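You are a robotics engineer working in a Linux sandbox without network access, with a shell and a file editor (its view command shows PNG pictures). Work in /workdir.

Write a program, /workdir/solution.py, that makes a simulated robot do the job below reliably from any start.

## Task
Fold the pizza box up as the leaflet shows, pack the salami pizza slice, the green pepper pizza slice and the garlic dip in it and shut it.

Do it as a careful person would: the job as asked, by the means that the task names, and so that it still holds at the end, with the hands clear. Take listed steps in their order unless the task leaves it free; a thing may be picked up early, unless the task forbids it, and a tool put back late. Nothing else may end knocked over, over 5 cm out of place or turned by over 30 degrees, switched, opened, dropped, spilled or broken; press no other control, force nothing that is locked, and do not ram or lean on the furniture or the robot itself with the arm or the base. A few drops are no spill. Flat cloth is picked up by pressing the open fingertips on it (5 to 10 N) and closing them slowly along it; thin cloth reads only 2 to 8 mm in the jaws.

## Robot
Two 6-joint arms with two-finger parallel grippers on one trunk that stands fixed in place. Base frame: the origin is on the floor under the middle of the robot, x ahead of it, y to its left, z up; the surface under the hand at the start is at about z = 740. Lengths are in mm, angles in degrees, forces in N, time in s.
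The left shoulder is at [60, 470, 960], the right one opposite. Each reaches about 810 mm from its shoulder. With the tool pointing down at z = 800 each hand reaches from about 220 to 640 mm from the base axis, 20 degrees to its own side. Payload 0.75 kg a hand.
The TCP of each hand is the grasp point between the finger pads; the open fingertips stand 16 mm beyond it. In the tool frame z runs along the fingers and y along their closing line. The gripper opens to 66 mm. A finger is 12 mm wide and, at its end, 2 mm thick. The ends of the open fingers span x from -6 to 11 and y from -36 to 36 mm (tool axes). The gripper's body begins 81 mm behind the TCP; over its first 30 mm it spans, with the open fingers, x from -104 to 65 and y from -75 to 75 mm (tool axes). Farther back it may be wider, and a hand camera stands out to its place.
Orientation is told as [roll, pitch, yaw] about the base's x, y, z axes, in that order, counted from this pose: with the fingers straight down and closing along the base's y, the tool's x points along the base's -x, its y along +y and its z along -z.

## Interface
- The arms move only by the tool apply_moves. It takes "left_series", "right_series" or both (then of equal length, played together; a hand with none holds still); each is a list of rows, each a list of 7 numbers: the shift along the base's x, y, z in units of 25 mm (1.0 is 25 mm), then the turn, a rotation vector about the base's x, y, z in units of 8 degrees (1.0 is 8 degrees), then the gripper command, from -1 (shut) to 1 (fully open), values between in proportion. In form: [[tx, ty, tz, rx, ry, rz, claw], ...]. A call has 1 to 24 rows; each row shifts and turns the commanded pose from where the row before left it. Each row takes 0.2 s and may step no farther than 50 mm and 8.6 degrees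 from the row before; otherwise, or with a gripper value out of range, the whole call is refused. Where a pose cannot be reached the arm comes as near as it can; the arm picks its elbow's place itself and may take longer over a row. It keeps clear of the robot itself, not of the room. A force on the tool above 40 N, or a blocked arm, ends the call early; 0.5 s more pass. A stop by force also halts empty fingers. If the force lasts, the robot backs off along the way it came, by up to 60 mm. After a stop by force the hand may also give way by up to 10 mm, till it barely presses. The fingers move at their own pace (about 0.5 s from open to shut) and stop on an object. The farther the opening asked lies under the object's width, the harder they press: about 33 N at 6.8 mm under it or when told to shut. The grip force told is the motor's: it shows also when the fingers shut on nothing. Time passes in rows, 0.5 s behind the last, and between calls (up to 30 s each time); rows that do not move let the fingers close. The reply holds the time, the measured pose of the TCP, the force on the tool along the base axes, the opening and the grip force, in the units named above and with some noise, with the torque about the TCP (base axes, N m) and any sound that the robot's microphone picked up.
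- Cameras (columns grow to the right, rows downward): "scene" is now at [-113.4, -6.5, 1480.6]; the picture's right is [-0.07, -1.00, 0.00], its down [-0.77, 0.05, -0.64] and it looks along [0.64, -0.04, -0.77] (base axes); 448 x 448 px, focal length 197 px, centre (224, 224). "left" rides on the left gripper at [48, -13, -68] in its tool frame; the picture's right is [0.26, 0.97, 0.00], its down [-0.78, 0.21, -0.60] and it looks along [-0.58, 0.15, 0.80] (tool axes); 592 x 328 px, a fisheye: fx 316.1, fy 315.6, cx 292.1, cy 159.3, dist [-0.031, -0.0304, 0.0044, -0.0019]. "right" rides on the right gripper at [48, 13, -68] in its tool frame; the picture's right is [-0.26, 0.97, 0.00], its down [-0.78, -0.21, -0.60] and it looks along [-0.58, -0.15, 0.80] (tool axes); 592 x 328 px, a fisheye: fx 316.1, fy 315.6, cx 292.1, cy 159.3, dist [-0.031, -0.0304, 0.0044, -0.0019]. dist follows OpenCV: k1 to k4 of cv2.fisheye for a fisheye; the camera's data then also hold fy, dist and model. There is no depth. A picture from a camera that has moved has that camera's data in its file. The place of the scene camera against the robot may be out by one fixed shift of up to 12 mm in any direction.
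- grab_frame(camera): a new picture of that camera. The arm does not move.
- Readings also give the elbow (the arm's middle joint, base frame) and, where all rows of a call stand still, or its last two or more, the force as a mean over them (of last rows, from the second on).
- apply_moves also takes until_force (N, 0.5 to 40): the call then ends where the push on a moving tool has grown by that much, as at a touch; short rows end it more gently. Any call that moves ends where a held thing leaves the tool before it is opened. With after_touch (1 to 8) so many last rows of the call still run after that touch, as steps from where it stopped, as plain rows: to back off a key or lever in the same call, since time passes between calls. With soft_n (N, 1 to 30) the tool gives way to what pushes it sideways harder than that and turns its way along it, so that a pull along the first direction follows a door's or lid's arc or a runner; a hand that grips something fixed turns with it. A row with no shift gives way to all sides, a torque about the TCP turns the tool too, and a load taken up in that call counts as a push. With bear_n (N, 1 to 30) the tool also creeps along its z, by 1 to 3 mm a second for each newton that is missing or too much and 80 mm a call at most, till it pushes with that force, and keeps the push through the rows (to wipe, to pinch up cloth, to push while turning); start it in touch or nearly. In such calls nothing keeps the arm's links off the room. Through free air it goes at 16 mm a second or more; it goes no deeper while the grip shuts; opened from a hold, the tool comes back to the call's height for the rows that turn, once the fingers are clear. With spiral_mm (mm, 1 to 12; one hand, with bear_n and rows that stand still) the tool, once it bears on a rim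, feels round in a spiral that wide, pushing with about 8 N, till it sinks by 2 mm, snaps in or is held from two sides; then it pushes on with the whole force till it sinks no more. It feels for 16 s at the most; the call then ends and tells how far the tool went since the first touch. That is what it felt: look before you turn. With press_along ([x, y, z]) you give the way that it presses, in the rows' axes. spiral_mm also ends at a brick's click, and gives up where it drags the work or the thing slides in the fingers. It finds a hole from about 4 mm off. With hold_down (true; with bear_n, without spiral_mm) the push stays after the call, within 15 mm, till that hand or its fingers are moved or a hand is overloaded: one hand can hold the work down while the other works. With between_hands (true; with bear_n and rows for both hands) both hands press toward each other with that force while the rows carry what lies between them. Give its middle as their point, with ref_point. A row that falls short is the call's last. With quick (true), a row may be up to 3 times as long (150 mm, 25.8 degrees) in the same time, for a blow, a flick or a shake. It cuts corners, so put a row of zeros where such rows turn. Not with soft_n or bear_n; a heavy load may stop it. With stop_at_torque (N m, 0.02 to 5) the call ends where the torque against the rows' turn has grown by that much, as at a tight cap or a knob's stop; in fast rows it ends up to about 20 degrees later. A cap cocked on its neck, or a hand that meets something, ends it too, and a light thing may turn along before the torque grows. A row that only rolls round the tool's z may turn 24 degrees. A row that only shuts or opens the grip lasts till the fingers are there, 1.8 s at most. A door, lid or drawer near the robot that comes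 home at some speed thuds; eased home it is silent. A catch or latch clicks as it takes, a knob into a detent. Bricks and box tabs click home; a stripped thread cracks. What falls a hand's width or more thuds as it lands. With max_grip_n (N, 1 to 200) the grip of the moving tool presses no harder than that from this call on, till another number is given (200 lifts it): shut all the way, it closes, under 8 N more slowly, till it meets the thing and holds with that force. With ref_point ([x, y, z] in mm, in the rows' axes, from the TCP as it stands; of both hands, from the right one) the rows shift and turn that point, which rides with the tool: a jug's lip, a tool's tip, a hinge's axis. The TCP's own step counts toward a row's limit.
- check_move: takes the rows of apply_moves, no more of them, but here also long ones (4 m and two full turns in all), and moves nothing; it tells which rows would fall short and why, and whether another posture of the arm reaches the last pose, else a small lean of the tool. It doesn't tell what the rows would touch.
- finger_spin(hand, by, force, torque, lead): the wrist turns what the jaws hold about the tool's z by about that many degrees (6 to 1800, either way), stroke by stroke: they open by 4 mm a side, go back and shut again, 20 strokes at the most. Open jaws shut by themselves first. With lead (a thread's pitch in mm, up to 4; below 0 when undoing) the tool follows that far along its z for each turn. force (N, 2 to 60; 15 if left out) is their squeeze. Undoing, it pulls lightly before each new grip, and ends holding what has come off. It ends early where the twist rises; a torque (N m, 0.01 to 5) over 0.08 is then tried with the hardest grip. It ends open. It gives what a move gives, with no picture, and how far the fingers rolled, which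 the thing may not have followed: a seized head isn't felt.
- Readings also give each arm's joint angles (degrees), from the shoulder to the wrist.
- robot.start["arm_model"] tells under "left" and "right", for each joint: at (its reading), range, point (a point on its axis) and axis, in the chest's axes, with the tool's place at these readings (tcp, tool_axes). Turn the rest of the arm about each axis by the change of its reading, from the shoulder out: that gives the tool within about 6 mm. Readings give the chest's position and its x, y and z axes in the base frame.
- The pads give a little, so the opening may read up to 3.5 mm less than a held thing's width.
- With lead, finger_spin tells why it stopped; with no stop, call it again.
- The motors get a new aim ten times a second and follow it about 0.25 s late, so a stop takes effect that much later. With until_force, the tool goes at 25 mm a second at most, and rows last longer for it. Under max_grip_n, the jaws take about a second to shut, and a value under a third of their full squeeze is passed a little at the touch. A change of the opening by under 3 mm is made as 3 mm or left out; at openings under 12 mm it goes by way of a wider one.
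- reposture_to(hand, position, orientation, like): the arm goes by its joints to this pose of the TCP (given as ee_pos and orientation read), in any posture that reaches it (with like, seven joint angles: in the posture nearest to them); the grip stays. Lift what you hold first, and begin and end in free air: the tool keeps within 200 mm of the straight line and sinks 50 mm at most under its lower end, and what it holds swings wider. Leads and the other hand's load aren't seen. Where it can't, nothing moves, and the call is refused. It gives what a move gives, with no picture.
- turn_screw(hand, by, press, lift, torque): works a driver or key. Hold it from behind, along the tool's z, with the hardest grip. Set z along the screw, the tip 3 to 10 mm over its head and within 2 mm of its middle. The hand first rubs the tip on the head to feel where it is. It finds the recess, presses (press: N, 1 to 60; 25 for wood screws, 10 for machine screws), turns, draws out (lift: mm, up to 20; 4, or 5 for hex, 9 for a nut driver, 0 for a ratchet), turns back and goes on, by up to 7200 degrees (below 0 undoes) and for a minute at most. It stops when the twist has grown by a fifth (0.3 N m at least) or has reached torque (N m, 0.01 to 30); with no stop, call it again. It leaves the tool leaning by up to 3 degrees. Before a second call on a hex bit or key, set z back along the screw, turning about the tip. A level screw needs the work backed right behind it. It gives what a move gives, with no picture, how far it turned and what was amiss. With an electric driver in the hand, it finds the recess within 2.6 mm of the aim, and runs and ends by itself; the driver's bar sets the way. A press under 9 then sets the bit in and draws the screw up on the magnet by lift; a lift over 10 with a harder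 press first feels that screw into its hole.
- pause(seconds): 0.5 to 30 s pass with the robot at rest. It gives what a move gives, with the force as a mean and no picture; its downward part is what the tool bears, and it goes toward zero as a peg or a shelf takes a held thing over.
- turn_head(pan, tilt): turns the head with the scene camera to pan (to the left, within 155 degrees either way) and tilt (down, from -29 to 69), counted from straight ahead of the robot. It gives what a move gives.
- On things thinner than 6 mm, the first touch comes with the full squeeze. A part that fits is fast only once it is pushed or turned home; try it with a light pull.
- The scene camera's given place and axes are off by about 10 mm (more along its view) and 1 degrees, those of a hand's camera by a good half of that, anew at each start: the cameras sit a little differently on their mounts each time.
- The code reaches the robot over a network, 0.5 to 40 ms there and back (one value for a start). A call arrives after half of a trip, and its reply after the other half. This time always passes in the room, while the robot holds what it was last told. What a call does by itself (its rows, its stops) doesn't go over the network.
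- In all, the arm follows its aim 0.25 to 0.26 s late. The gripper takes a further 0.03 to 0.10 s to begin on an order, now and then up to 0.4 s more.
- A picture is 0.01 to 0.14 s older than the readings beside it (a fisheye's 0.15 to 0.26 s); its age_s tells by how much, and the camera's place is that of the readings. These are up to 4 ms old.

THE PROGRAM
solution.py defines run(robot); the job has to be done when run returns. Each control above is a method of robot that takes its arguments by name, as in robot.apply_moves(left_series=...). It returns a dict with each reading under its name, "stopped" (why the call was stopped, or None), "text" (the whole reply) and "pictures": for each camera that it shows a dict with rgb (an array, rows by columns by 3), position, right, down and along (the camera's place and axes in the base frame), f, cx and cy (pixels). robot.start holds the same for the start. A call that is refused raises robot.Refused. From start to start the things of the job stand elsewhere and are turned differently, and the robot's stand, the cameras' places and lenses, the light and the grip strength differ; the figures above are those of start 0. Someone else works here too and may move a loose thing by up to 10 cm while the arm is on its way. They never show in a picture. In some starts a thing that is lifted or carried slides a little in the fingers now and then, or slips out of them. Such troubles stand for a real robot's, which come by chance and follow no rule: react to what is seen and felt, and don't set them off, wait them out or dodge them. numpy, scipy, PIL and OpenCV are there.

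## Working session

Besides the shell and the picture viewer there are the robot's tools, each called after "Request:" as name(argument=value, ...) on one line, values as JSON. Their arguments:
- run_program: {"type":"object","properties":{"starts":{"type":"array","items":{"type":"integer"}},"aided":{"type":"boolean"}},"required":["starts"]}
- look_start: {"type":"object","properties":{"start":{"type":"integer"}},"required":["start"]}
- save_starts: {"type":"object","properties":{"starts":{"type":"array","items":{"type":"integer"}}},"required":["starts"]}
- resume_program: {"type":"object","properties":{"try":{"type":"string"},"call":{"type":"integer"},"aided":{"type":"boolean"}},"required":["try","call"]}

Start 0 reads:
clock: 0.0
left_ee_pos: [331.2, 712.1, 1065.1]
left_orientation: [-0.9, 1.2, 0.1]
left_wrist_force: [0.4, 0.1, 0.6]
left_moment: [0.0, 0.01, -0.01]
left_opening: 66.1
left_finger_force: 0.0
left_joint angles: [-41.7, 1.9, 0.0, 86.8, -0.1, 92.9, -41.6]
left_elbow: [111.9, 516.0, 1258.1]
right_ee_pos: [363.0, -206.0, 1026.0]
right_orientation: [-0.8, 1.0, 0.2]
right_wrist_force: [0.5, -0.6, -0.4]
right_moment: [0.01, 0.02, 0.01]
right_opening: 66.1
right_finger_force: 0.1
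right_joint angles: [41.0, 9.3, 0.0, 84.6, 0.1, 87.4, 40.7]
right_elbow: [141.1, -400.0, 1245.9]
chest position: [0.0, 0.1, 960.0]
chest axes: [[1.0, 0.0, 0.0], [0.0, 1.0, 0.0], [0.0, 0.0, 1.0]]
head pan, tilt: [-4.0, 50.5]
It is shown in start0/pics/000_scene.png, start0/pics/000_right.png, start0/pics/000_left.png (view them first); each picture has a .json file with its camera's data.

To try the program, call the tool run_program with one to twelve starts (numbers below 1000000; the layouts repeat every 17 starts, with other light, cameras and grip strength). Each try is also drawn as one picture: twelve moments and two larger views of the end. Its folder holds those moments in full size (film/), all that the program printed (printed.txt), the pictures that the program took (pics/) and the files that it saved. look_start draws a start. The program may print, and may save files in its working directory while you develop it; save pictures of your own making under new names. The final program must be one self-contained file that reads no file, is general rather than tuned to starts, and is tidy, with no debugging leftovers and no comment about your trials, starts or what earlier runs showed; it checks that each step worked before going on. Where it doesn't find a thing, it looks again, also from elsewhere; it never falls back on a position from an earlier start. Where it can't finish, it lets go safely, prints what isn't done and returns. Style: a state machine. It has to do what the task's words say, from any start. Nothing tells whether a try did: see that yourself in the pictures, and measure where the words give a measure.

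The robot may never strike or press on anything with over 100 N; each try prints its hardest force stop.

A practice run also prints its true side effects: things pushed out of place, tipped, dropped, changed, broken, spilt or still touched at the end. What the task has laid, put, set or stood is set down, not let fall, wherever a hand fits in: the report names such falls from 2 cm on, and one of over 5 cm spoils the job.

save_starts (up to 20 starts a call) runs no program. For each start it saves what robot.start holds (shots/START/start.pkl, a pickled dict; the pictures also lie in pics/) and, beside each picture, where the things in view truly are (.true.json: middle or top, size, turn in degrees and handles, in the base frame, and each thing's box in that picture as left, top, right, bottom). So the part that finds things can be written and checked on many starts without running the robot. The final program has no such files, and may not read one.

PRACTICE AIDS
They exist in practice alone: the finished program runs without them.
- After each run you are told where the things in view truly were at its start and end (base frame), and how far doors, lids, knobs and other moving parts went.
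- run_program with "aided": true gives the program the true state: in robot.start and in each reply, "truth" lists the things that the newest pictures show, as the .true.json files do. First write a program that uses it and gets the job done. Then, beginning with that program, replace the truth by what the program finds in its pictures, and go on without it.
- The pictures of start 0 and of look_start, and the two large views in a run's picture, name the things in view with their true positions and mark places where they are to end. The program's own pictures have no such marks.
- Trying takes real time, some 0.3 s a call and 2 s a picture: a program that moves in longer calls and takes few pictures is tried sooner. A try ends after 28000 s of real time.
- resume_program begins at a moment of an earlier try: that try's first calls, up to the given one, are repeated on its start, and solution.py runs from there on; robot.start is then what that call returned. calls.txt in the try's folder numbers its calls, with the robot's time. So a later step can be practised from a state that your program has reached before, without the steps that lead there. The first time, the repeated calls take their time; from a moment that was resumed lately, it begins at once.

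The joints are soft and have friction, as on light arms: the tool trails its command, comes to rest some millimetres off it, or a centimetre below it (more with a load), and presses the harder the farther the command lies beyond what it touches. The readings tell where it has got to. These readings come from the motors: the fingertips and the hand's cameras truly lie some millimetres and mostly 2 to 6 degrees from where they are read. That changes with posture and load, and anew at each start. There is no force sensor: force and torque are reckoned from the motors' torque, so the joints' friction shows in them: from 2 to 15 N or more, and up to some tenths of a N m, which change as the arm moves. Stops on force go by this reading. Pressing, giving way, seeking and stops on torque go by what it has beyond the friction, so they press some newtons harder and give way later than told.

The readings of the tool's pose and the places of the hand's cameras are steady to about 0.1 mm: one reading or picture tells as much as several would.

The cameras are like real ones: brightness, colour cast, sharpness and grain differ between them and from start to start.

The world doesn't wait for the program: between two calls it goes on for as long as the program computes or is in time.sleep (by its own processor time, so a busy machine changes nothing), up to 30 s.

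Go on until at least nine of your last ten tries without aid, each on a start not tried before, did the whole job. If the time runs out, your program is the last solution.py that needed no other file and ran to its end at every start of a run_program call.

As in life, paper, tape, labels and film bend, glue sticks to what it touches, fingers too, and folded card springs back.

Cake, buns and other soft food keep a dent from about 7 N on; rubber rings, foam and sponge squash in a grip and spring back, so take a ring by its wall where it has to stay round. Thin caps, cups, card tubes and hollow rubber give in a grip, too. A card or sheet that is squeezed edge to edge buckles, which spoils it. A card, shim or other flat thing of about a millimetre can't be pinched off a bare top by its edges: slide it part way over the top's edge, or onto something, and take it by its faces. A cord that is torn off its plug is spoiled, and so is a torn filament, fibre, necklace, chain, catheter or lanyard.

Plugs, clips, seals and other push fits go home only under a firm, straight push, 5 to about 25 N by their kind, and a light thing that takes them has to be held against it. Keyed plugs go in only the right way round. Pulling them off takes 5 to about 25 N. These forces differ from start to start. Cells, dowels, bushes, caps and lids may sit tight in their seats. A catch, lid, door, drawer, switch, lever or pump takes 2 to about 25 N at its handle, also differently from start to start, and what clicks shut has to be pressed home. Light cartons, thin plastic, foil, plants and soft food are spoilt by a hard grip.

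```bash
cd /workdir; ls -laR . | head -50; cat start0/pics/*.json; nproc; free -g; python3 -V
```

```text
.:
total 16
drwxr-xr-x  4 agent agent 4096 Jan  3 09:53 .
drwxr-xr-x 22 root  root  4096 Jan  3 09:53 ..
drwxr-xr-x  2 agent agent 4096 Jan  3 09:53 pics
drwxr-xr-x  3 agent agent 4096 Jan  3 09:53 start0

./pics:
total 8
drwxr-xr-x 2 agent agent 4096 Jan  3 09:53 .
drwxr-xr-x 4 agent agent 4096 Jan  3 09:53 ..

./start0:
total 12
drwxr-xr-x 3 agent agent 4096 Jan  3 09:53 .
drwxr-xr-x 4 agent agent 4096 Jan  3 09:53 ..
drwxr-xr-x 2 agent agent 4096 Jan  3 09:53 pics

./start0/pics:
total 884
drwxr-xr-x 2 agent agent   4096 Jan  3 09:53 .
drwxr-xr-x 3 agent agent   4096 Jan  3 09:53 ..
-rw-r--r-- 1 agent agent    273 Jan  1  1970 000_left.json
-rw-r--r-- 1 agent agent 292136 Jan  1  1970 000_left.png
-rw-r--r-- 1 agent agent    275 Jan  1  1970 000_right.json
-rw-r--r-- 1 agent agent 284604 Jan  1  1970 000_right.png
-rw-r--r-- 1 agent agent    197 Jan  1  1970 000_scene.json
-rw-r--r-- 1 agent agent 299850 Jan  1  1970 000_scene.png
{"position": [286.3, 701.4, 1133.9], "right": [-0.2592, 0.9658, -0.0091], "down": [0.7885, 0.2171, 0.5754], "along": [0.5577, 0.142, -0.8178], "f": 316.1, "cx": 292.1, "cy": 159.3, "fy": 315.6, "dist": [-0.031, -0.0304, 0.0044, -0.0019], "model": "fisheye", "age_s": 0.205}{"position": [317.5, -191.9, 1094.6], "right": [0.2514, 0.9678, -0.0175], "down": [0.7881, -0.1943, 0.584], "along": [0.5617, -0.1606, -0.8115], "f": 316.1, "cx": 292.1, "cy": 159.3, "fy": 315.6, "dist": [-0.031, -0.0304, 0.0044, -0.0019], "model": "fisheye", "age_s": 0.213}{"position": [-113.4, -6.5, 1480.6], "right": [-0.0696, -0.9976, 0.0], "down": [-0.7693, 0.0537, -0.6366], "along": [0.6351, -0.0443, -0.7712], "f": 197.0, "cx": 224.0, "cy": 224.0, "age_s": 0.094}2
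               total        used        free      shared  buff/cache   available
Mem:               3           0           3           0           0           3
Swap:              0           0           0
Python 3.13.15
```

View /workdir/start0/pics/000_scene.png

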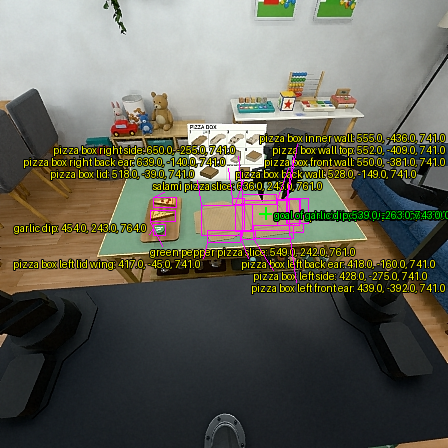

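View /workdir/start0/pics/000_right.png

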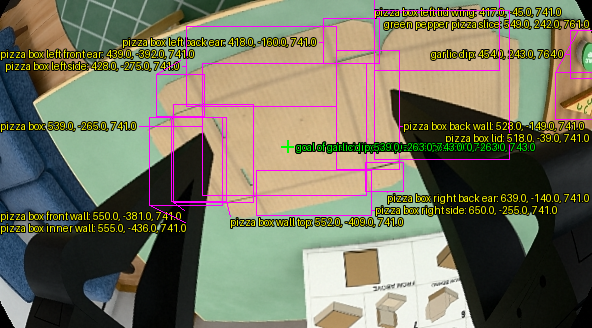

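View /workdir/start0/pics/000_left.png

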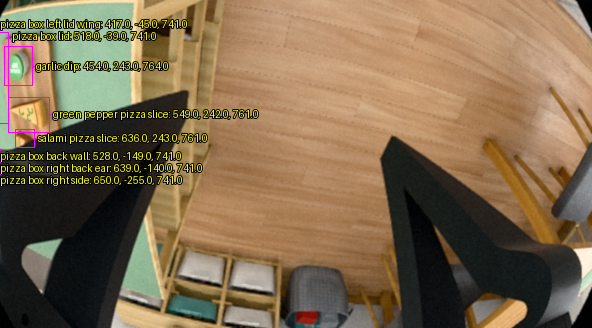

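Request:
save_starts(starts=[0,1,2,3,4,5,6,7,8,9,10,11,12,13,14,15,16])

```text
shots/0: start.pkl, pics/000_scene.true.json, pics/000_right.true.json, pics/000_left.true.json
shots/1: start.pkl, pics/000_scene.true.json, pics/000_right.true.json, pics/000_left.true.json
shots/2: start.pkl, pics/000_scene.true.json, pics/000_right.true.json, pics/000_left.true.json
shots/3: start.pkl, pics/000_scene.true.json, pics/000_right.true.json, pics/000_left.true.json
shots/4: start.pkl, pics/000_scene.true.json, pics/000_right.true.json, pics/000_left.true.json
shots/5: start.pkl, pics/000_scene.true.json, pics/000_right.true.json, pics/000_left.true.json
shots/6: start.pkl, pics/000_scene.true.json, pics/000_right.true.json, pics/000_left.true.json
shots/7: start.pkl, pics/000_scene.true.json, pics/000_right.true.json, pics/000_left.true.json
shots/8: start.pkl, pics/000_scene.true.json, pics/000_right.true.json, pics/000_left.true.json
shots/9: start.pkl, pics/000_scene.true.json, pics/000_right.true.json, pics/000_left.true.json
shots/10: start.pkl, pics/000_scene.true.json, pics/000_right.true.json, pics/000_left.true.json
shots/11: start.pkl, pics/000_scene.true.json, pics/000_right.true.json, pics/000_left.true.json
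shots/12: start.pkl, pics/000_scene.true.json, pics/000_right.true.json, pics/000_left.true.json
shots/13: start.pkl, pics/000_scene.true.json, pics/000_right.true.json, pics/000_left.true.json
shots/14: start.pkl, pics/000_scene.true.json, pics/000_right.true.json, pics/000_left.true.json
shots/15: start.pkl, pics/000_scene.true.json, pics/000_right.true.json, pics/000_left.true.json
shots/16: start.pkl, pics/000_scene.true.json, pics/000_right.true.json, pics/000_left.true.json
```

```bash
cd /workdir; ls -R shots/0; python3 -c "
import json,pickle
d=json.load(open('shots/0/pics/000_scene.true.json'))
print(json.dumps(d,indent=0)[:200])
for x in (d if isinstance(d,list) else d.items()): print(x)
s=pickle.load(open('shots/0/start.pkl','rb'))
for k,v in s.items():
    if k!='pictures': print(k,':',v)
    else:
        for c,p in v.items(): print(c,{a:(b if a!='rgb' else b.shape) for a,b in p.items()})
"; pip list 2>/dev/null
```

```text
shots/0:
pics
start.pkl

shots/0/pics:
000_left.json
000_left.png
000_left.true.json
000_right.json
000_right.png
000_right.true.json
000_scene.json
000_scene.png
000_scene.true.json
{
"time_s": 0.0,
"things": [
{
"name": "pizza box",
"centre": [
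539.0,
-265.0,
741.0
],
"size": [
173.0,
183.0,
3.0
],
"yaw": 5.0,
"tilt": 0,
"foot_top_z": [
740.0,
743.0
],
"box": [
244,
200,
289,
23
('time_s', 0.0)
('things', [{'name': 'pizza box', 'centre': [539.0, -265.0, 741.0], 'size': [173.0, 183.0, 3.0], 'yaw': 5.0, 'tilt': 0, 'foot_top_z': [740.0, 743.0], 'box': [244, 200, 289, 230]}, {'name': 'salami pizza slice', 'centre': [636.0, 243.0, 761.0], 'size': [115.0, 56.0, 18.0], 'yaw': -90.0, 'tilt': 0, 'foot_top_z': [752.0, 770.0], 'box': [153, 197, 176, 207]}, {'name': 'pizza box inside', 'top': [539.0, -263.0, 743.0], 'size': [146.0, 146.0], 'yaw': 5.0}, {'name': 'green pepper pizza slice', 'centre': [549.0, 242.0, 761.0], 'size': [115.0, 56.0, 18.0], 'yaw': 90.0, 'tilt': 0, 'foot_top_z': [752.0, 770.0], 'box': [150, 210, 175, 221]}, {'name': 'garlic dip', 'centre': [454.0, 243.0, 764.0], 'size': [51.0, 51.0, 24.0], 'yaw': -90.0, 'tilt': 0, 'foot_top_z': [752.0, 776.0], 'box': [153, 224, 165, 235]}, {'name': 'pizza box left back ear', 'centre': [418.0, -160.0, 741.0], 'handles': [[426.0, -138.0, 741.0]], 'moves': 'turns', 'axis': [1.0, 0.09, 0.0], 'pivot': [420.0, -188.0, 741.0], 'now': 0.0, 'shut_open': [90.0, 0.0], 'box': [241, 230, 255, 239]}, {'name': 'pizza box left side', 'centre': [428.0, -275.0, 741.0], 'moves': 'turns', 'axis': [-0.09, 1.0, 0.0], 'pivot': [453.0, -273.0, 741.0], 'now': 0.0, 'shut_open': [90.0, 0.0], 'box': [253, 225, 293, 238]}, {'name': 'pizza box left lid wing', 'centre': [417.0, -45.0, 741.0], 'handles': [[402.0, -35.0, 741.0]], 'moves': 'turns', 'axis': [-0.09, 1.0, 0.0], 'pivot': [436.0, -46.0, 741.0], 'now': 0.0, 'shut_open': [90.0, 0.0], 'box': [207, 230, 240, 242]}, {'name': 'pizza box back wall', 'centre': [528.0, -149.0, 741.0], 'moves': 'turns', 'axis': [1.0, 0.09, 0.0], 'pivot': [530.0,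 -174.0, 741.0], 'now': -0.0, 'shut_open': [90.0, 0.0], 'box': [235, 204, 252, 231]}, {'name': 'pizza box left front ear', 'centre': [439.0, -392.0, 741.0], 'handles': [[451.0, -414.0, 741.0]], 'moves': 'turns', 'axis': [-1.0, -0.09, 0.0], 'pivot': [436.0, -363.0, 741.0], 'now': -0.0, 'shut_open': [90.0, 0.0], 'box': [289, 223, 303, 232]}, {'name': 'pizza box lid', 'centre': [518.0, -39.0, 741.0], 'moves': 'turns', 'axis': [1.0, 0.09, 0.0], 'pivot': [526.0, -125.0, 741.0], 'now': 0.0, 'shut_open': [90.0, 0.0], 'box': [201, 205, 242, 235]}, {'name': 'pizza box front wall', 'centre': [550.0, -381.0, 741.0], 'moves': 'turns', 'axis': [-1.0, -0.09, 0.0], 'pivot': [547.0, -356.0, 741.0], 'now': -0.0, 'shut_open': [90.0, 0.0], 'box': [277, 199, 299, 225]}, {'name': 'pizza box wall top', 'centre': [552.0, -409.0, 741.0], 'moves': 'turns', 'axis': [-1.0, -0.09, 0.0], 'pivot': [552.0, -405.0, 741.0], 'now': -0.0, 'shut_open': [90.0, 0.0], 'box': [286, 199, 300, 223]}, {'name': 'pizza box right back ear', 'centre': [639.0, -140.0, 741.0], 'handles': [[633.0, -119.0, 741.0]], 'moves': 'turns', 'axis': [1.0, 0.09, 0.0], 'pivot': [642.0, -167.0, 741.0], 'now': 0.0, 'shut_open': [90.0, 0.0], 'box': [232, 198, 244, 205]}, {'name': 'pizza box right side', 'centre': [650.0, -255.0, 741.0], 'moves': 'turns', 'axis': [0.09, -1.0, 0.0], 'pivot': [625.0, -257.0, 741.0], 'now': 0.0, 'shut_open': [90.0, 0.0], 'box': [242, 194, 276, 204]}, {'name': 'pizza box inner wall', 'centre': [555.0, -436.0, 741.0], 'handles': [[556.0, -452.0, 741.0]], 'moves': 'turns', 'axis': [-1.0, -0.09, 0.0], 'pivot': [552.0, -412.0, 741.0], 'now': 0.0, 'shut_open': [90.0, 0.0], 'box': [287, 198, 308, 223]}])
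stopped : None
text : clock: 0.0
left_ee_pos: [331.2, 712.1, 1065.1]
left_orientation: [-0.9, 1.2, 0.1]
left_wrist_force: [0.4, 0.1, 0.6]
left_moment: [0.0, 0.01, -0.01]
left_opening: 66.1
left_finger_force: 0.0
left_joint angles: [-41.7, 1.9, 0.0, 86.8, -0.1, 92.9, -41.6]
left_elbow: [111.9, 516.0, 1258.1]
right_ee_pos: [363.0, -206.0, 1026.0]
right_orientation: [-0.8, 1.0, 0.2]
right_wrist_force: [0.5, -0.6, -0.4]
right_moment: [0.01, 0.02, 0.01]
right_opening: 66.1
right_finger_force: 0.1
right_joint angles: [41.0, 9.3, 0.0, 84.6, 0.1, 87.4, 40.7]
right_elbow: [141.1, -400.0, 1245.9]
chest position: [0.0, 0.1, 960.0]
chest axes: [[1.0, 0.0, 0.0], [0.0, 1.0, 0.0], [0.0, 0.0, 1.0]]
head pan, tilt: [-4.0, 50.5]
clock : 0.0
left_ee_pos : [331.2, 712.1, 1065.1]
left_orientation : [-0.9, 1.2, 0.1]
left_wrist_force : [0.4, 0.1, 0.6]
left_moment : [0.0, 0.01, -0.01]
left_opening : 66.1
left_finger_force : 0.0
left_joint angles : [-41.7, 1.9, 0.0, 86.8, -0.1, 92.9, -41.6]
left_elbow : [111.9, 516.0, 1258.1]
right_ee_pos : [363.0, -206.0, 1026.0]
right_orientation : [-0.8, 1.0, 0.2]
right_wrist_force : [0.5, -0.6, -0.4]
right_moment : [0.01, 0.02, 0.01]
right_opening : 66.1
right_finger_force : 0.1
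right_joint angles : [41.0, 9.3, 0.0, 84.6, 0.1, 87.4, 40.7]
right_elbow : [141.1, -400.0, 1245.9]
chest position : [0.0, 0.1, 960.0]
chest axes : [[1.0, 0.0, 0.0], [0.0, 1.0, 0.0], [0.0, 0.0, 1.0]]
head pan, tilt : [-4.0, 50.5]
scene {'position': array([-113.4,   -6.5, 1480.6]), 'right': array([-0.0696, -0.9976,  0.    ]), 'down': array([-0.7693,  0.0537, -0.6366]), 'along': array([ 0.6351, -0.0443, -0.7712]), 'f': 197.0, 'cx': 224.0, 'cy': 224.0, 'age_s': 0.094, 'rgb': (448, 448, 3)}
right {'position': array([ 317.5, -191.9, 1094.6]), 'right': array([ 0.2514,  0.9678, -0.0175]), 'down': array([ 0.7881, -0.1943,  0.584 ]), 'along': array([ 0.5617, -0.1606, -0.8115]), 'f': 316.1, 'cx': 292.1, 'cy': 159.3, 'fy': 315.6, 'dist': array([-0.031 , -0.0304,  0.0044, -0.0019]), 'model': 'fisheye', 'age_s': 0.213, 'rgb': (328, 592, 3)}
left {'position': array([ 286.3,  701.4, 1133.9]), 'right': array([-0.2592,  0.9658, -0.0091]), 'down': array([0.7885, 0.2171, 0.5754]), 'along': array([ 0.5577,  0.142 , -0.8178]), 'f': 316.1, 'cx': 292.1, 'cy': 159.3, 'fy': 315.6, 'dist': array([-0.031 , -0.0304,  0.0044, -0.0019]), 'model': 'fisheye', 'age_s': 0.205, 'rgb': (328, 592, 3)}
arm_model : {'left': {'at': [-41.69, 1.85, 0.01, 86.82, -0.13, 92.88, -41.61], 'range': [[-175.0, 175.0], [-104.0, 70.0], [0.0, 0.0], [2.0, 178.0], [-175.0, 175.0], [-105.0, 126.0], [-175.0, 175.0]], 'point': [[60.0, 470.0, -48.1], [60.0, 470.0, 0.0], [60.0, 470.0, 0.0], [111.7, 516.0, 297.9], [261.0, 649.0, 302.5], [335.6, 715.5, 304.9], [333.4, 713.8, 200.2]], 'axis': [[0.0, 0.0, -1.0], [-0.6651, 0.7467, 0.0], [0.0, 0.0, 0.0], [-0.6651, 0.7467, 0.0], [-0.7465, -0.6649, -0.0231], [-0.6652, 0.7467, 0.0023], [0.0218, 0.0163, 0.9996]], 'slides': [False, False, False, False, False, False, False], 'tcp': [331.4, 712.3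, 105.2], 'tool_axes': [[-0.9998, -0.0021, 0.0211], [-0.0025, 0.9999, -0.0163], [-0.021, -0.0163, -0.9996]]}, 'right': {'at': [41.0, 9.27, 0.0, 84.64, 0.09, 87.38, 40.75], 'range': [[-175.0, 175.0], [-104.0, 70.0], [0.0, 0.0], [2.0, 178.0], [-175.0, 175.0], [-105.0, 126.0], [-175.0, 175.0]], 'point': [[60.0, -470.0, -48.0], [60.0, -470.0, 0.0], [60.0, -470.0, 0.0], [140.8, -399.7, 286.5], [291.4, -268.8, 272.8], [366.7, -203.4, 266.0], [364.8, -204.8, 161.3]], 'axis': [[0.0, 0.0, 1.0], [-0.656, 0.7547, 0.0], [0.0, 0.0, 0.0], [-0.656, 0.7547, 0.0], [0.753, 0.6545, -0.0683], [-0.656, 0.7548, 0.0016], [-0.0182, -0.0137, -0.9997]], 'slides': [False, False, False, False, False, False, False], 'tcp': [363.2, -206.1, 66.3], 'tool_axes': [[-0.9998, -0.0034, 0.0175], [-0.0036, 0.9999, -0.0137], [-0.0174, -0.0137, -0.9998]]}}
```

```bash
cd /workdir; python3 -c "
from PIL import Image
import numpy as np
ims=[Image.open(f'shots/{i}/pics/000_scene.png').crop((70,90,390,290)).resize((640,400),Image.LANCZOS) for i in range(17)]
for k in range(2):
    W=Image.new('RGB',(640*3,400*3))
    for j,im in enumerate(ims[k*9:k*9+9]): W.paste(im,((j%3)*640,(j//3)*400))
    W.save(f'/tmp/sc{k}.png')
Image.open('shots/0/pics/000_right.png').resize((1480,820),Image.LANCZOS).save('/tmp/r0.png')
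"
python3 -c "
import json
for i in range(17):
    d=json.load(open(f'shots/{i}/pics/000_scene.true.json'))
    T={t['name']:t for t in d['things']}
    print(i,[(n[:9],T[n].get('centre'),T[n].get('size'),T[n].get('yaw')) for n in T if 'size' in T[n] and 'inside' not in n], len(T))
"
```

```text
0 [('pizza box', [539.0, -265.0, 741.0], [173.0, 183.0, 3.0], 5.0), ('salami pi', [636.0, 243.0, 761.0], [115.0, 56.0, 18.0], -90.0), ('green pep', [549.0, 242.0, 761.0], [115.0, 56.0, 18.0], 90.0), ('garlic di', [454.0, 243.0, 764.0], [51.0, 51.0, 24.0], -90.0)] 16
1 [('pizza box', [496.0, -273.0, 741.0], [173.0, 183.0, 3.0], 10.0), ('salami pi', [642.0, 241.0, 761.0], [115.0, 56.0, 18.0], -90.0), ('green pep', [555.0, 239.0, 761.0], [115.0, 56.0, 18.0], 90.0), ('garlic di', [460.0, 240.0, 764.0], [51.0, 51.0, 24.0], -90.0), ('pizza ser', [550.0, 240.0, 746.0], [170.0, 280.0, 12.0], -90.0)] 16
2 [('pizza box', [264.0, -195.0, 741.0], [173.0, 183.0, 3.0], -5.0), ('salami pi', [442.0, 290.0, 761.0], [115.0, 56.0, 18.0], -90.0), ('green pep', [355.0, 289.0, 761.0], [115.0, 56.0, 18.0], 90.0), ('garlic di', [260.0, 290.0, 764.0], [51.0, 51.0, 24.0], -90.0), ('pizza ser', [350.0, 290.0, 746.0], [170.0, 280.0, 12.0], -90.0)] 16
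3 [('pizza box', [329.0, -65.0, 741.0], [173.0, 183.0, 3.0], -5.0), ('salami pi', [440.0, 452.0, 761.0], [115.0, 56.0, 18.0], -89.0), ('green pep', [353.0, 450.0, 761.0], [115.0, 56.0, 18.0], 91.0), ('garlic di', [258.0, 449.0, 764.0], [51.0, 51.0, 24.0], -89.0), ('pizza ser', [348.0, 450.0, 746.0], [170.0, 280.0, 12.0], -89.0)] 16
4 [('pizza box', [352.0, -178.0, 741.0], [173.0, 183.0, 3.0], -9.0), ('salami pi', [492.0, 290.0, 761.0], [115.0, 56.0, 18.0], -90.0), ('green pep', [405.0, 289.0, 761.0], [115.0, 56.0, 18.0], 90.0), ('garlic di', [310.0, 290.0, 764.0], [51.0, 51.0, 24.0], -90.0), ('pizza ser', [400.0, 290.0, 746.0], [170.0, 280.0, 12.0], -90.0)] 16
5 [('pizza box', [289.0, -90.0, 741.0], [173.0, 183.0, 3.0], 11.0), ('salami pi', [442.0, 391.0, 761.0], [115.0, 56.0, 18.0], -90.0), ('green pep', [355.0, 389.0, 761.0], [115.0, 56.0, 18.0], 90.0), ('garlic di', [260.0, 390.0, 764.0], [51.0, 51.0, 24.0], -90.0), ('pizza ser', [350.0, 390.0, 746.0], [170.0, 280.0, 12.0], -90.0)] 16
6 [('pizza box', [393.0, -162.0, 741.0], [173.0, 183.0, 3.0], 0.0), ('salami pi', [542.0, 290.0, 761.0], [115.0, 56.0, 18.0], -90.0), ('green pep', [455.0, 289.0, 761.0], [115.0, 56.0, 18.0], 90.0), ('garlic di', [360.0, 290.0, 764.0], [51.0, 51.0, 24.0], -90.0), ('pizza ser', [450.0, 290.0, 746.0], [170.0, 280.0, 12.0], -90.0)] 16
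7 [('pizza box', [406.0, -88.0, 741.0], [173.0, 183.0, 3.0], 3.0), ('salami pi', [542.0, 391.0, 761.0], [115.0, 56.0, 18.0], -90.0), ('green pep', [455.0, 389.0, 761.0], [115.0, 56.0, 18.0], 90.0), ('garlic di', [360.0, 390.0, 764.0], [51.0, 51.0, 24.0], -90.0)] 16
8 [('pizza box', [339.0, -186.0, 741.0], [173.0, 183.0, 3.0], 22.0), ('salami pi', [492.0, 291.0, 761.0], [115.0, 56.0, 18.0], -90.0), ('green pep', [405.0, 289.0, 761.0], [115.0, 56.0, 18.0], 90.0), ('garlic di', [310.0, 290.0, 764.0], [51.0, 51.0, 24.0], -90.0), ('pizza ser', [400.0, 290.0, 746.0], [170.0, 280.0, 12.0], -90.0)] 16
9 [('pizza box', [322.0, -167.0, 741.0], [173.0, 183.0, 3.0], 12.0), ('salami pi', [489.0, 345.0, 761.0], [115.0, 56.0, 18.0], -90.0), ('green pep', [402.0, 344.0, 761.0], [115.0, 56.0, 18.0], 90.0), ('garlic di', [307.0, 345.0, 764.0], [51.0, 51.0, 24.0], -90.0), ('pizza ser', [397.0, 344.0, 746.0], [170.0, 280.0, 12.0], -90.0)] 16
10 [('pizza box', [466.0, -218.0, 741.0], [173.0, 183.0, 3.0], -1.0), ('salami pi', [542.0, 290.0, 761.0], [115.0, 56.0, 18.0], -90.0), ('green pep', [455.0, 289.0, 761.0], [115.0, 56.0, 18.0], 90.0), ('garlic di', [360.0, 290.0, 764.0], [51.0, 51.0, 24.0], -90.0), ('pizza ser', [450.0, 290.0, 746.0], [170.0, 280.0, 12.0], -90.0)] 16
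11 [('pizza box', [485.0, -262.0, 741.0], [173.0, 183.0, 3.0], 7.0), ('salami pi', [634.0, 302.0, 761.0], [115.0, 56.0, 18.0], -91.0), ('green pep', [547.0, 302.0, 761.0], [115.0, 56.0, 18.0], 89.0), ('garlic di', [452.0, 304.0, 764.0], [51.0, 51.0, 24.0], -91.0), ('pizza ser', [542.0, 303.0, 746.0], [170.0, 280.0, 12.0], -91.0)] 13
12 [('pizza box', [306.0, -211.0, 741.0], [173.0, 183.0, 3.0], -7.0), ('salami pi', [442.0, 291.0, 761.0], [115.0, 56.0, 18.0], -90.0), ('green pep', [355.0, 289.0, 761.0], [115.0, 56.0, 18.0], 90.0), ('garlic di', [260.0, 290.0, 764.0], [51.0, 51.0, 24.0], -90.0), ('pizza ser', [350.0, 290.0, 746.0], [170.0, 280.0, 12.0], -90.0)] 16
13 [('pizza box', [309.0, -257.0, 741.0], [173.0, 183.0, 3.0], -15.0), ('salami pi', [442.0, 241.0, 761.0], [115.0, 56.0, 18.0], -90.0), ('green pep', [355.0, 239.0, 761.0], [115.0, 56.0, 18.0], 90.0), ('garlic di', [260.0, 240.0, 764.0], [51.0, 51.0, 24.0], -90.0), ('pizza ser', [350.0, 240.0, 746.0], [170.0, 280.0, 12.0], -90.0)] 16
14 [('pizza box', [358.0, -113.0, 741.0], [173.0, 183.0, 3.0], 6.0), ('salami pi', [492.0, 341.0, 761.0], [115.0, 56.0, 18.0], -90.0), ('green pep', [405.0, 339.0, 761.0], [115.0, 56.0, 18.0], 90.0), ('garlic di', [310.0, 340.0, 764.0], [51.0, 51.0, 24.0], -90.0), ('pizza ser', [400.0, 340.0, 746.0], [170.0, 280.0, 12.0], -90.0)] 16
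15 [('pizza box', [409.0, -217.0, 741.0], [173.0, 183.0, 3.0], -8.0), ('salami pi', [542.0, 241.0, 761.0], [115.0, 56.0, 18.0], -90.0), ('green pep', [455.0, 239.0, 761.0], [115.0, 56.0, 18.0], 90.0), ('garlic di', [360.0, 240.0, 764.0], [51.0, 51.0, 24.0], -90.0), ('pizza ser', [450.0, 240.0, 746.0], [170.0, 280.0, 12.0], -90.0)] 16
16 [('pizza box', [328.0, -195.0, 741.0], [173.0, 183.0, 3.0], 6.0), ('salami pi', [492.0, 290.0, 761.0], [115.0, 56.0, 18.0], -90.0), ('green pep', [405.0, 289.0, 761.0], [115.0, 56.0, 18.0], 90.0), ('garlic di', [310.0, 290.0, 764.0], [51.0, 51.0, 24.0], -90.0), ('pizza ser', [400.0, 290.0, 746.0], [170.0, 280.0, 12.0], -90.0)] 16
```

View /tmp/sc0.png

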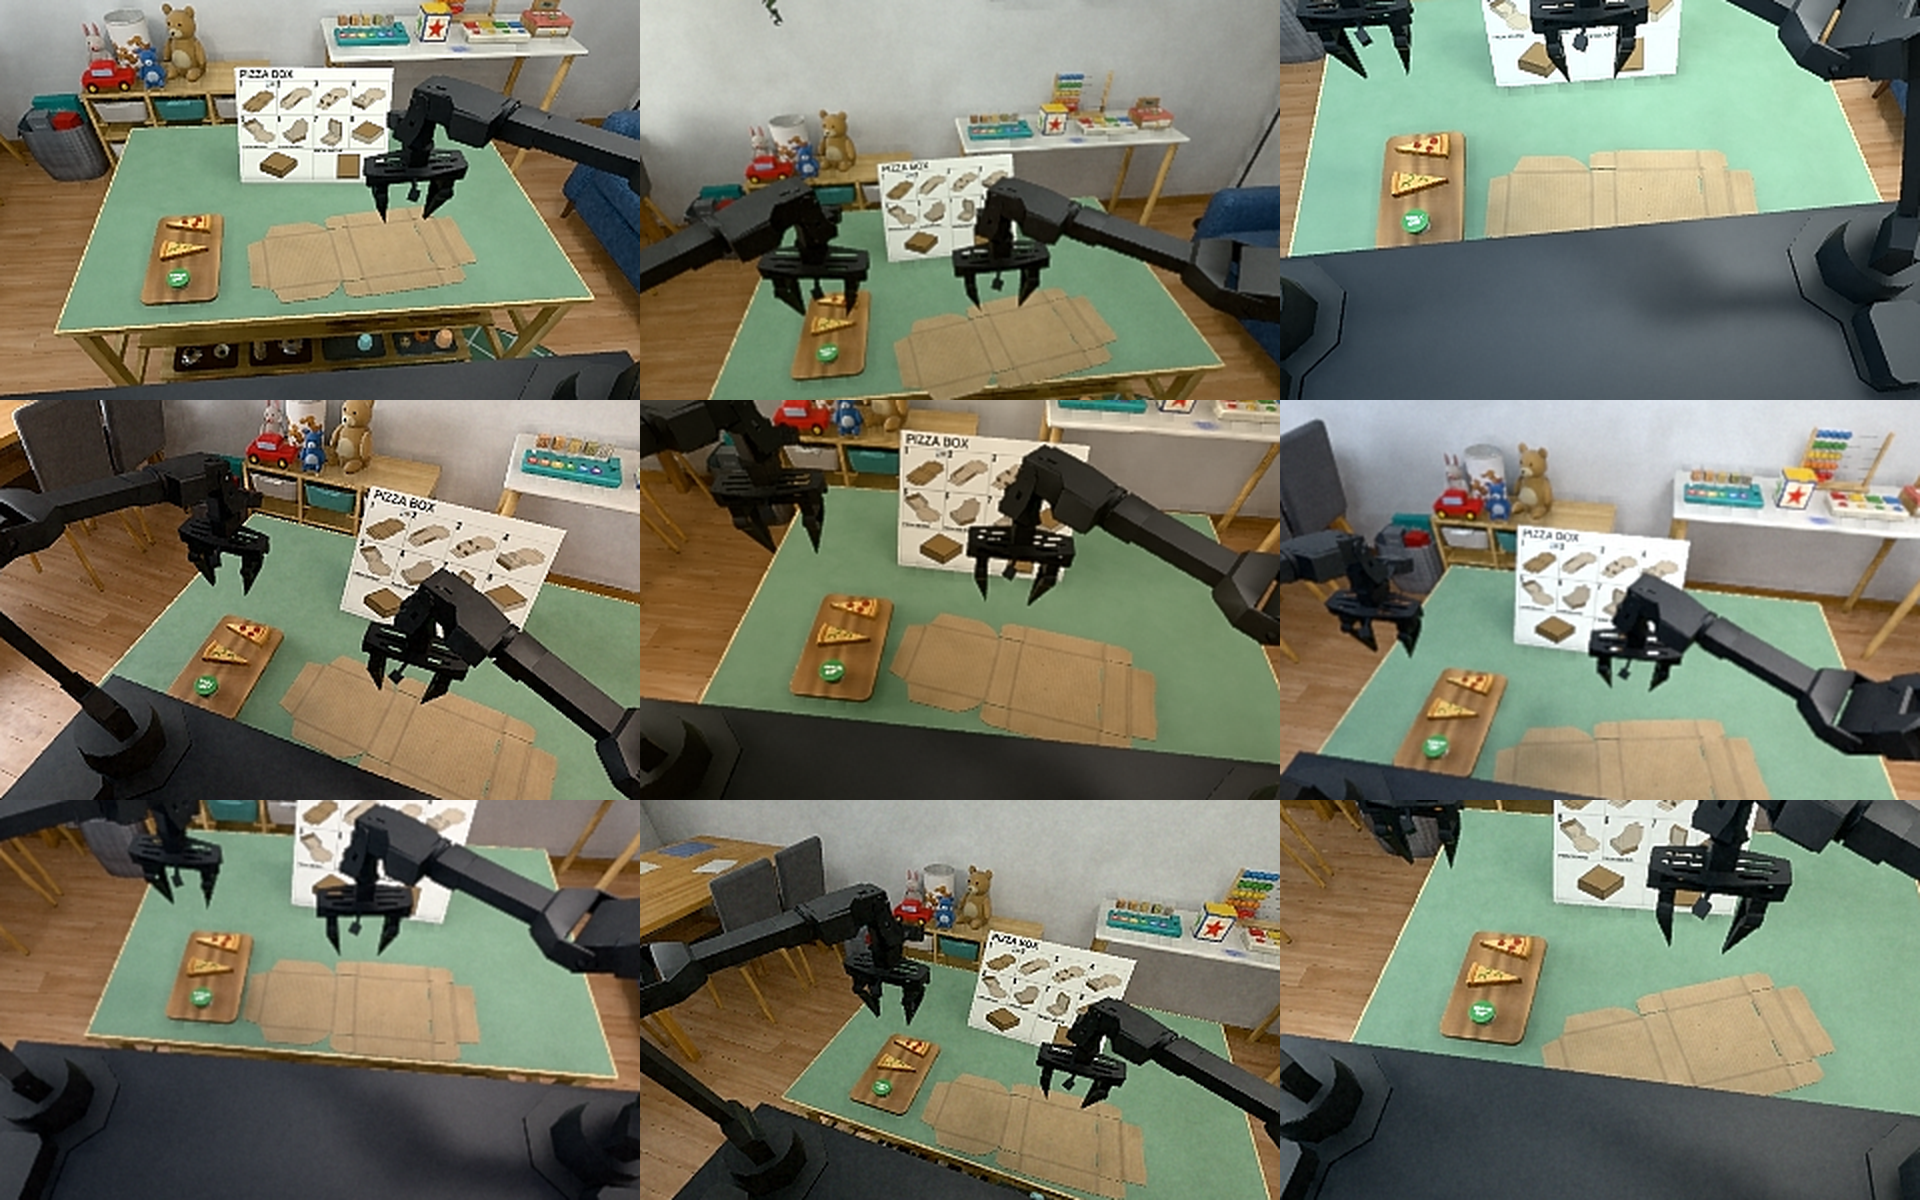

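View /tmp/r0.png

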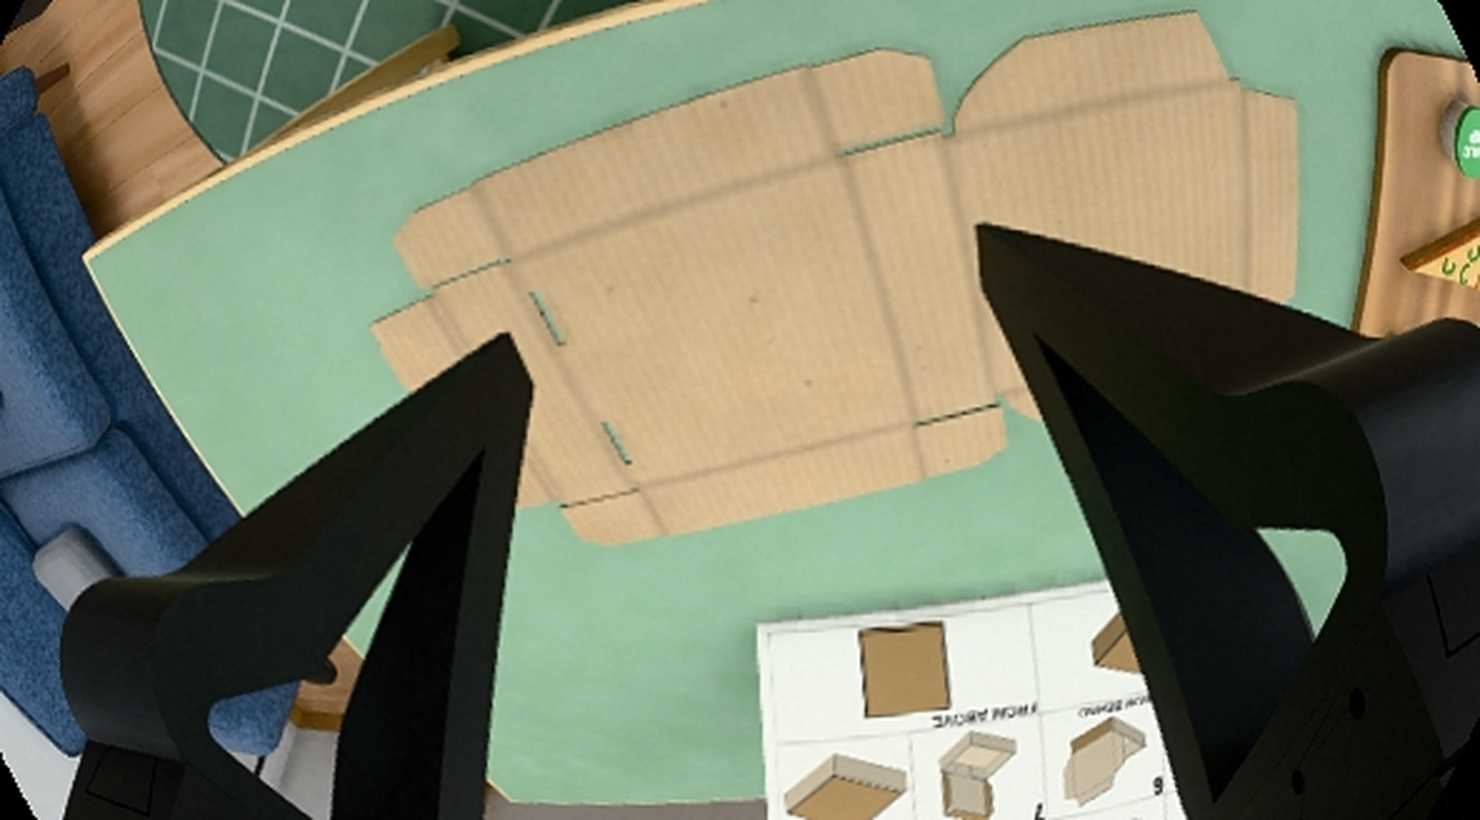

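```bash
cd /workdir; python3 -c "
import json,glob
import numpy as np
names={}
for i in range(17):
    T={}
    for c in ['scene','right','left']:
        d=json.load(open(f'shots/{i}/pics/000_{c}.true.json'))
        for t in d['things']: T[t['name']]=t
    b=T['pizza box']; a=np.radians(b['yaw']); R=np.array([[np.cos(a),np.sin(a),0],[-np.sin(a),np.cos(a),0],[0,0,1]])
    for n,t in T.items():
        if 'pivot' in t:
            names.setdefault(n,[]).append(np.r_[R@(np.array(t['centre'])-b['centre']),R@(np.array(t['pivot'])-b['centre']),R@np.array(t['axis']), R@(np.array(t.get('handles',[b['centre']])[0])-b['centre'])])
        else: names.setdefault(n,[])
    print(i,len(T))
np.set_printoptions(precision=1,suppress=True,linewidth=200)
for n,v in names.items():
    if v: print(n,len(v),np.mean(v,0), np.std(v,0).max())
    else: print(n)
import pickle
for i in range(17):
    s=pickle.load(open(f'shots/{i}/start.pkl','rb'))
    print(i,s['left_ee_pos'],s['right_ee_pos'],s['head pan, tilt'],s['pictures']['scene']['position'],s['pictures']['scene']['f'],s['pictures']['right']['f'],s['chest position'], s['arm_model']['left']['point'][1])
"
```

```text
0 16
1 16
2 16
3 16
4 16
5 16
6 16
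7 16
8 16
9 16
10 16
11 13
12 16
13 16
14 16
15 16
16 16
pizza box
salami pizza slice
pizza box inside
green pepper pizza slice
garlic dip
pizza box left back ear 17 [-111.   115.8    0.  -111.7   88.2    0.     1.    -0.     0.  -101.   136.7    0. ] 0.797861867685334
pizza box left side 17 [-111.2    0.1    0.   -86.5   -0.1    0.     0.     1.     0.     0.     0.     0. ] 0.6194174693859364
pizza box left lid wing 17 [-101.   230.5    0.   -82.   227.3    0.     0.     1.     0.  -115.   241.7    0. ] 1.376174679179666
pizza box back wall 17 [ -0.  116.2   0.   -0.1  91.5   0.    1.   -0.    0.    0.    0.    0. ] 0.7518529545118816
pizza box left front ear 6 [-110.9 -117.8    0.  -111.7  -88.4    0.    -1.    -0.     0.  -101.1 -140.5    0. ] 0.9208621255140322
pizza box lid 17 [  0.1 227.2   0.   -0.1 140.5   0.    1.   -0.    0.    0.    0.    0. ] 1.2125583070499673
pizza box front wall 11 [   0.2 -116.3    0.     0.   -91.5    0.    -1.    -0.     0.     0.     0.     0. ] 0.6314544217109739
pizza box wall top 2 [   0.9 -144.4    0.     1.2 -140.4    0.    -1.    -0.     0.     0.     0.     0. ] 0.5255919971386677
pizza box right back ear 16 [110.9 115.7   0.  111.6  88.3   0.    1.    0.    0.  106.7 136.6   0. ] 0.7829263068515312
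pizza box right side 15 [111.3   0.1   0.   86.5  -0.1   0.    0.   -1.    0.    0.    0.    0. ] 0.7371350561623042
pizza box inner wall 2 [   1.  -171.5    0.     0.7 -147.4    0.    -1.    -0.     0.     0.9 -187.5    0. ] 0.5778216768957393
pizza box lid flap 14 [  0.4 333.7   0.    0.3 313.6   0.    1.   -0.    0.    0.3 346.6   0. ] 1.9551902126256442
pizza box right lid wing 15 [101.4 230.5   0.   82.2 227.3   0.   -0.   -1.    0.  115.2 241.6   0. ] 1.397624282582829
pizza serving board
pizza box right front ear 3 [ 110.4 -117.9    0.   111.1  -88.5    0.    -1.     0.     0.   106.3 -140.5    0. ] 0.6959508151968753
0 [331.2, 712.1, 1065.1] [363.0, -206.0, 1026.0] [-4.0, 50.5] [-113.4   -6.5 1480.6] 197.0 316.1 [0.0, 0.1, 960.0] [60.0, 470.0, 0.0]
1 [318.1, 156.7, 1066.6] [331.3, -121.6, 1038.8] [-5.2, 40.7] [-102.3   -9.5 1497.6] 187.0 316.1 [0.2, 0.1, 960.0] [60.0, 470.0, 0.0]
2 [432.6, 265.1, 977.4] [346.8, -56.7, 1017.1] [-5.3, 68.3] [-140.8   -6.1 1455.5] 202.3 316.1 [0.0, 0.0, 960.1] [60.0, 470.0, 0.0]
3 [349.2, 400.8, 1003.1] [281.5, 48.6, 953.2] [23.1, 51.3] [-121.7   36.3 1479.2] 205.6 316.1 [0.1, 0.1, 959.9] [60.0, 470.0, 0.0]
4 [363.5, 308.1, 1048.6] [349.6, -36.7, 994.4] [6.3, 56.5] [-122.     9.4 1471.2] 202.0 316.1 [-0.0, -0.0, 960.0] [60.0, 470.0, 0.0]
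5 [333.3, 443.2, 981.1] [349.9, 1.2, 953.3] [8.8, 48.1] [-111.4   14.9 1484.5] 192.1 316.1 [-0.1, 0.1, 959.9] [60.0, 470.0, 0.0]
6 [439.7, 282.2, 977.6] [348.0, -46.8, 971.3] [6.1, 63.7] [-133.2    7.9 1461.1] 180.8 316.1 [0.1, 0.2, 960.0] [60.0, 470.0, 0.0]
7 [322.4, 306.5, 1082.1] [347.1, -49.4, 954.3] [21.2, 47.6] [-116.1   35.3 1485.4] 168.9 316.1 [-0.0, 0.0, 959.8] [60.0, 470.0, 0.0]
8 [452.6, 362.2, 1002.6] [280.1, -68.7, 1052.6] [7.9, 62.1] [-130.9   10.6 1463.2] 212.0 316.1 [-0.1, 0.0, 959.9] [60.0, 470.0, 0.0]
9 [376.2, 301.2, 978.4] [350.0, -0.5, 953.3] [10.6, 51.2] [-115.7   17.1 1479.4] 198.2 316.1 [-0.1, 0.1, 960.1] [60.0, 470.0, 0.0]
10 [410.1, 237.5, 1020.8] [339.4, -95.6, 1027.3] [8.5, 55.7] [-121.3   12.8 1472.3] 203.0 316.1 [0.2, -0.1, 959.9] [60.0, 470.0, 0.0]
11 [324.8, 140.4, 1014.6] [273.5, -92.2, 1075.5] [4.2, 60.3] [-127.4    5.8 1465.7] 171.0 316.1 [-0.1, -0.1, 960.2] [60.0, 470.0, 0.0]
12 [376.1, 306.2, 978.2] [350.0, -19.9, 991.6] [1.6, 50.7] [-113.4    2.6 1480.3] 223.3 316.1 [0.0, 0.0, 960.1] [60.0, 470.0, 0.0]
13 [393.8, 203.6, 1011.5] [324.1, -140.4, 1048.9] [-6.4, 68.0] [-140.4   -7.4 1455.8] 203.8 316.1 [0.0, -0.1, 960.0] [60.0, 470.0, 0.0]
14 [439.9, 401.0, 1010.8] [350.4, -12.4, 974.7] [14.7, 62.5] [-133.1   19.3 1462.8] 184.0 316.1 [-0.1, 0.0, 960.2] [60.0, 470.0, 0.0]
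15 [368.9, 197.1, 1015.6] [280.8, -63.9, 1030.4] [-4.8, 45.4] [-107.3   -8.4 1489.2] 204.3 316.1 [0.0, -0.0, 960.2] [60.0, 470.0, 0.0]
16 [357.1, 217.9, 1050.5] [337.9, -99.7, 998.1] [4.6, 63.2] [-132.1    6.1 1461.8] 203.9 316.1 [-0.2, -0.0, 960.2] [60.0, 470.0, 0.0]
```

Request:
look_start(start=2)

```text
clock: 0.0
left_ee_pos: [432.6, 265.1, 977.4]
left_orientation: [0.5, 1.3, -0.2]
left_wrist_force: [0.2, 0.0, -0.2]
left_moment: [-0.01, 0.0, -0.05]
left_opening: 65.9
left_finger_force: 0.0
left_joint angles: [28.7, 15.0, 0.0, 86.0, 0.2, 80.4, 28.4]
left_elbow: [179.1, 404.8, 1234.0]
right_ee_pos: [346.8, -56.7, 1017.1]
right_orientation: [-1.2, 0.8, 0.4]
right_wrist_force: [0.7, -0.3, 0.0]
right_moment: [0.0, 0.0, -0.01]
right_opening: 65.9
right_finger_force: 0.1
right_joint angles: [55.2, 32.3, 0.0, 51.1, 0.0, 98.1, 54.8]
right_elbow: [179.9, -297.1, 1182.0]
chest position: [0.0, 0.0, 960.1]
chest axes: [[1.0, -0.0002, 0.0], [0.0002, 1.0, 0.0], [0.0, 0.0, 1.0]]
head pan, tilt: [-5.3, 68.3]
pictures: runs/002_start2/pics/000_scene.png, runs/002_start2/pics/000_right.png, runs/002_start2/pics/000_left.png
```

```bash
cd /workdir; python3 -c "
from PIL import Image
W=Image.new('RGB',(896+888,984))
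W.paste(Image.open('shots/2/pics/000_scene.png').resize((896,896),Image.LANCZOS),(0,0))
W.paste(Image.open('shots/2/pics/000_right.png').resize((888,492),Image.LANCZOS),(896,0))
W.paste(Image.open('shots/2/pics/000_left.png').resize((888,492),Image.LANCZOS),(896,492))
W.save('/tmp/a.png')
"
```

```text
(no output)
```

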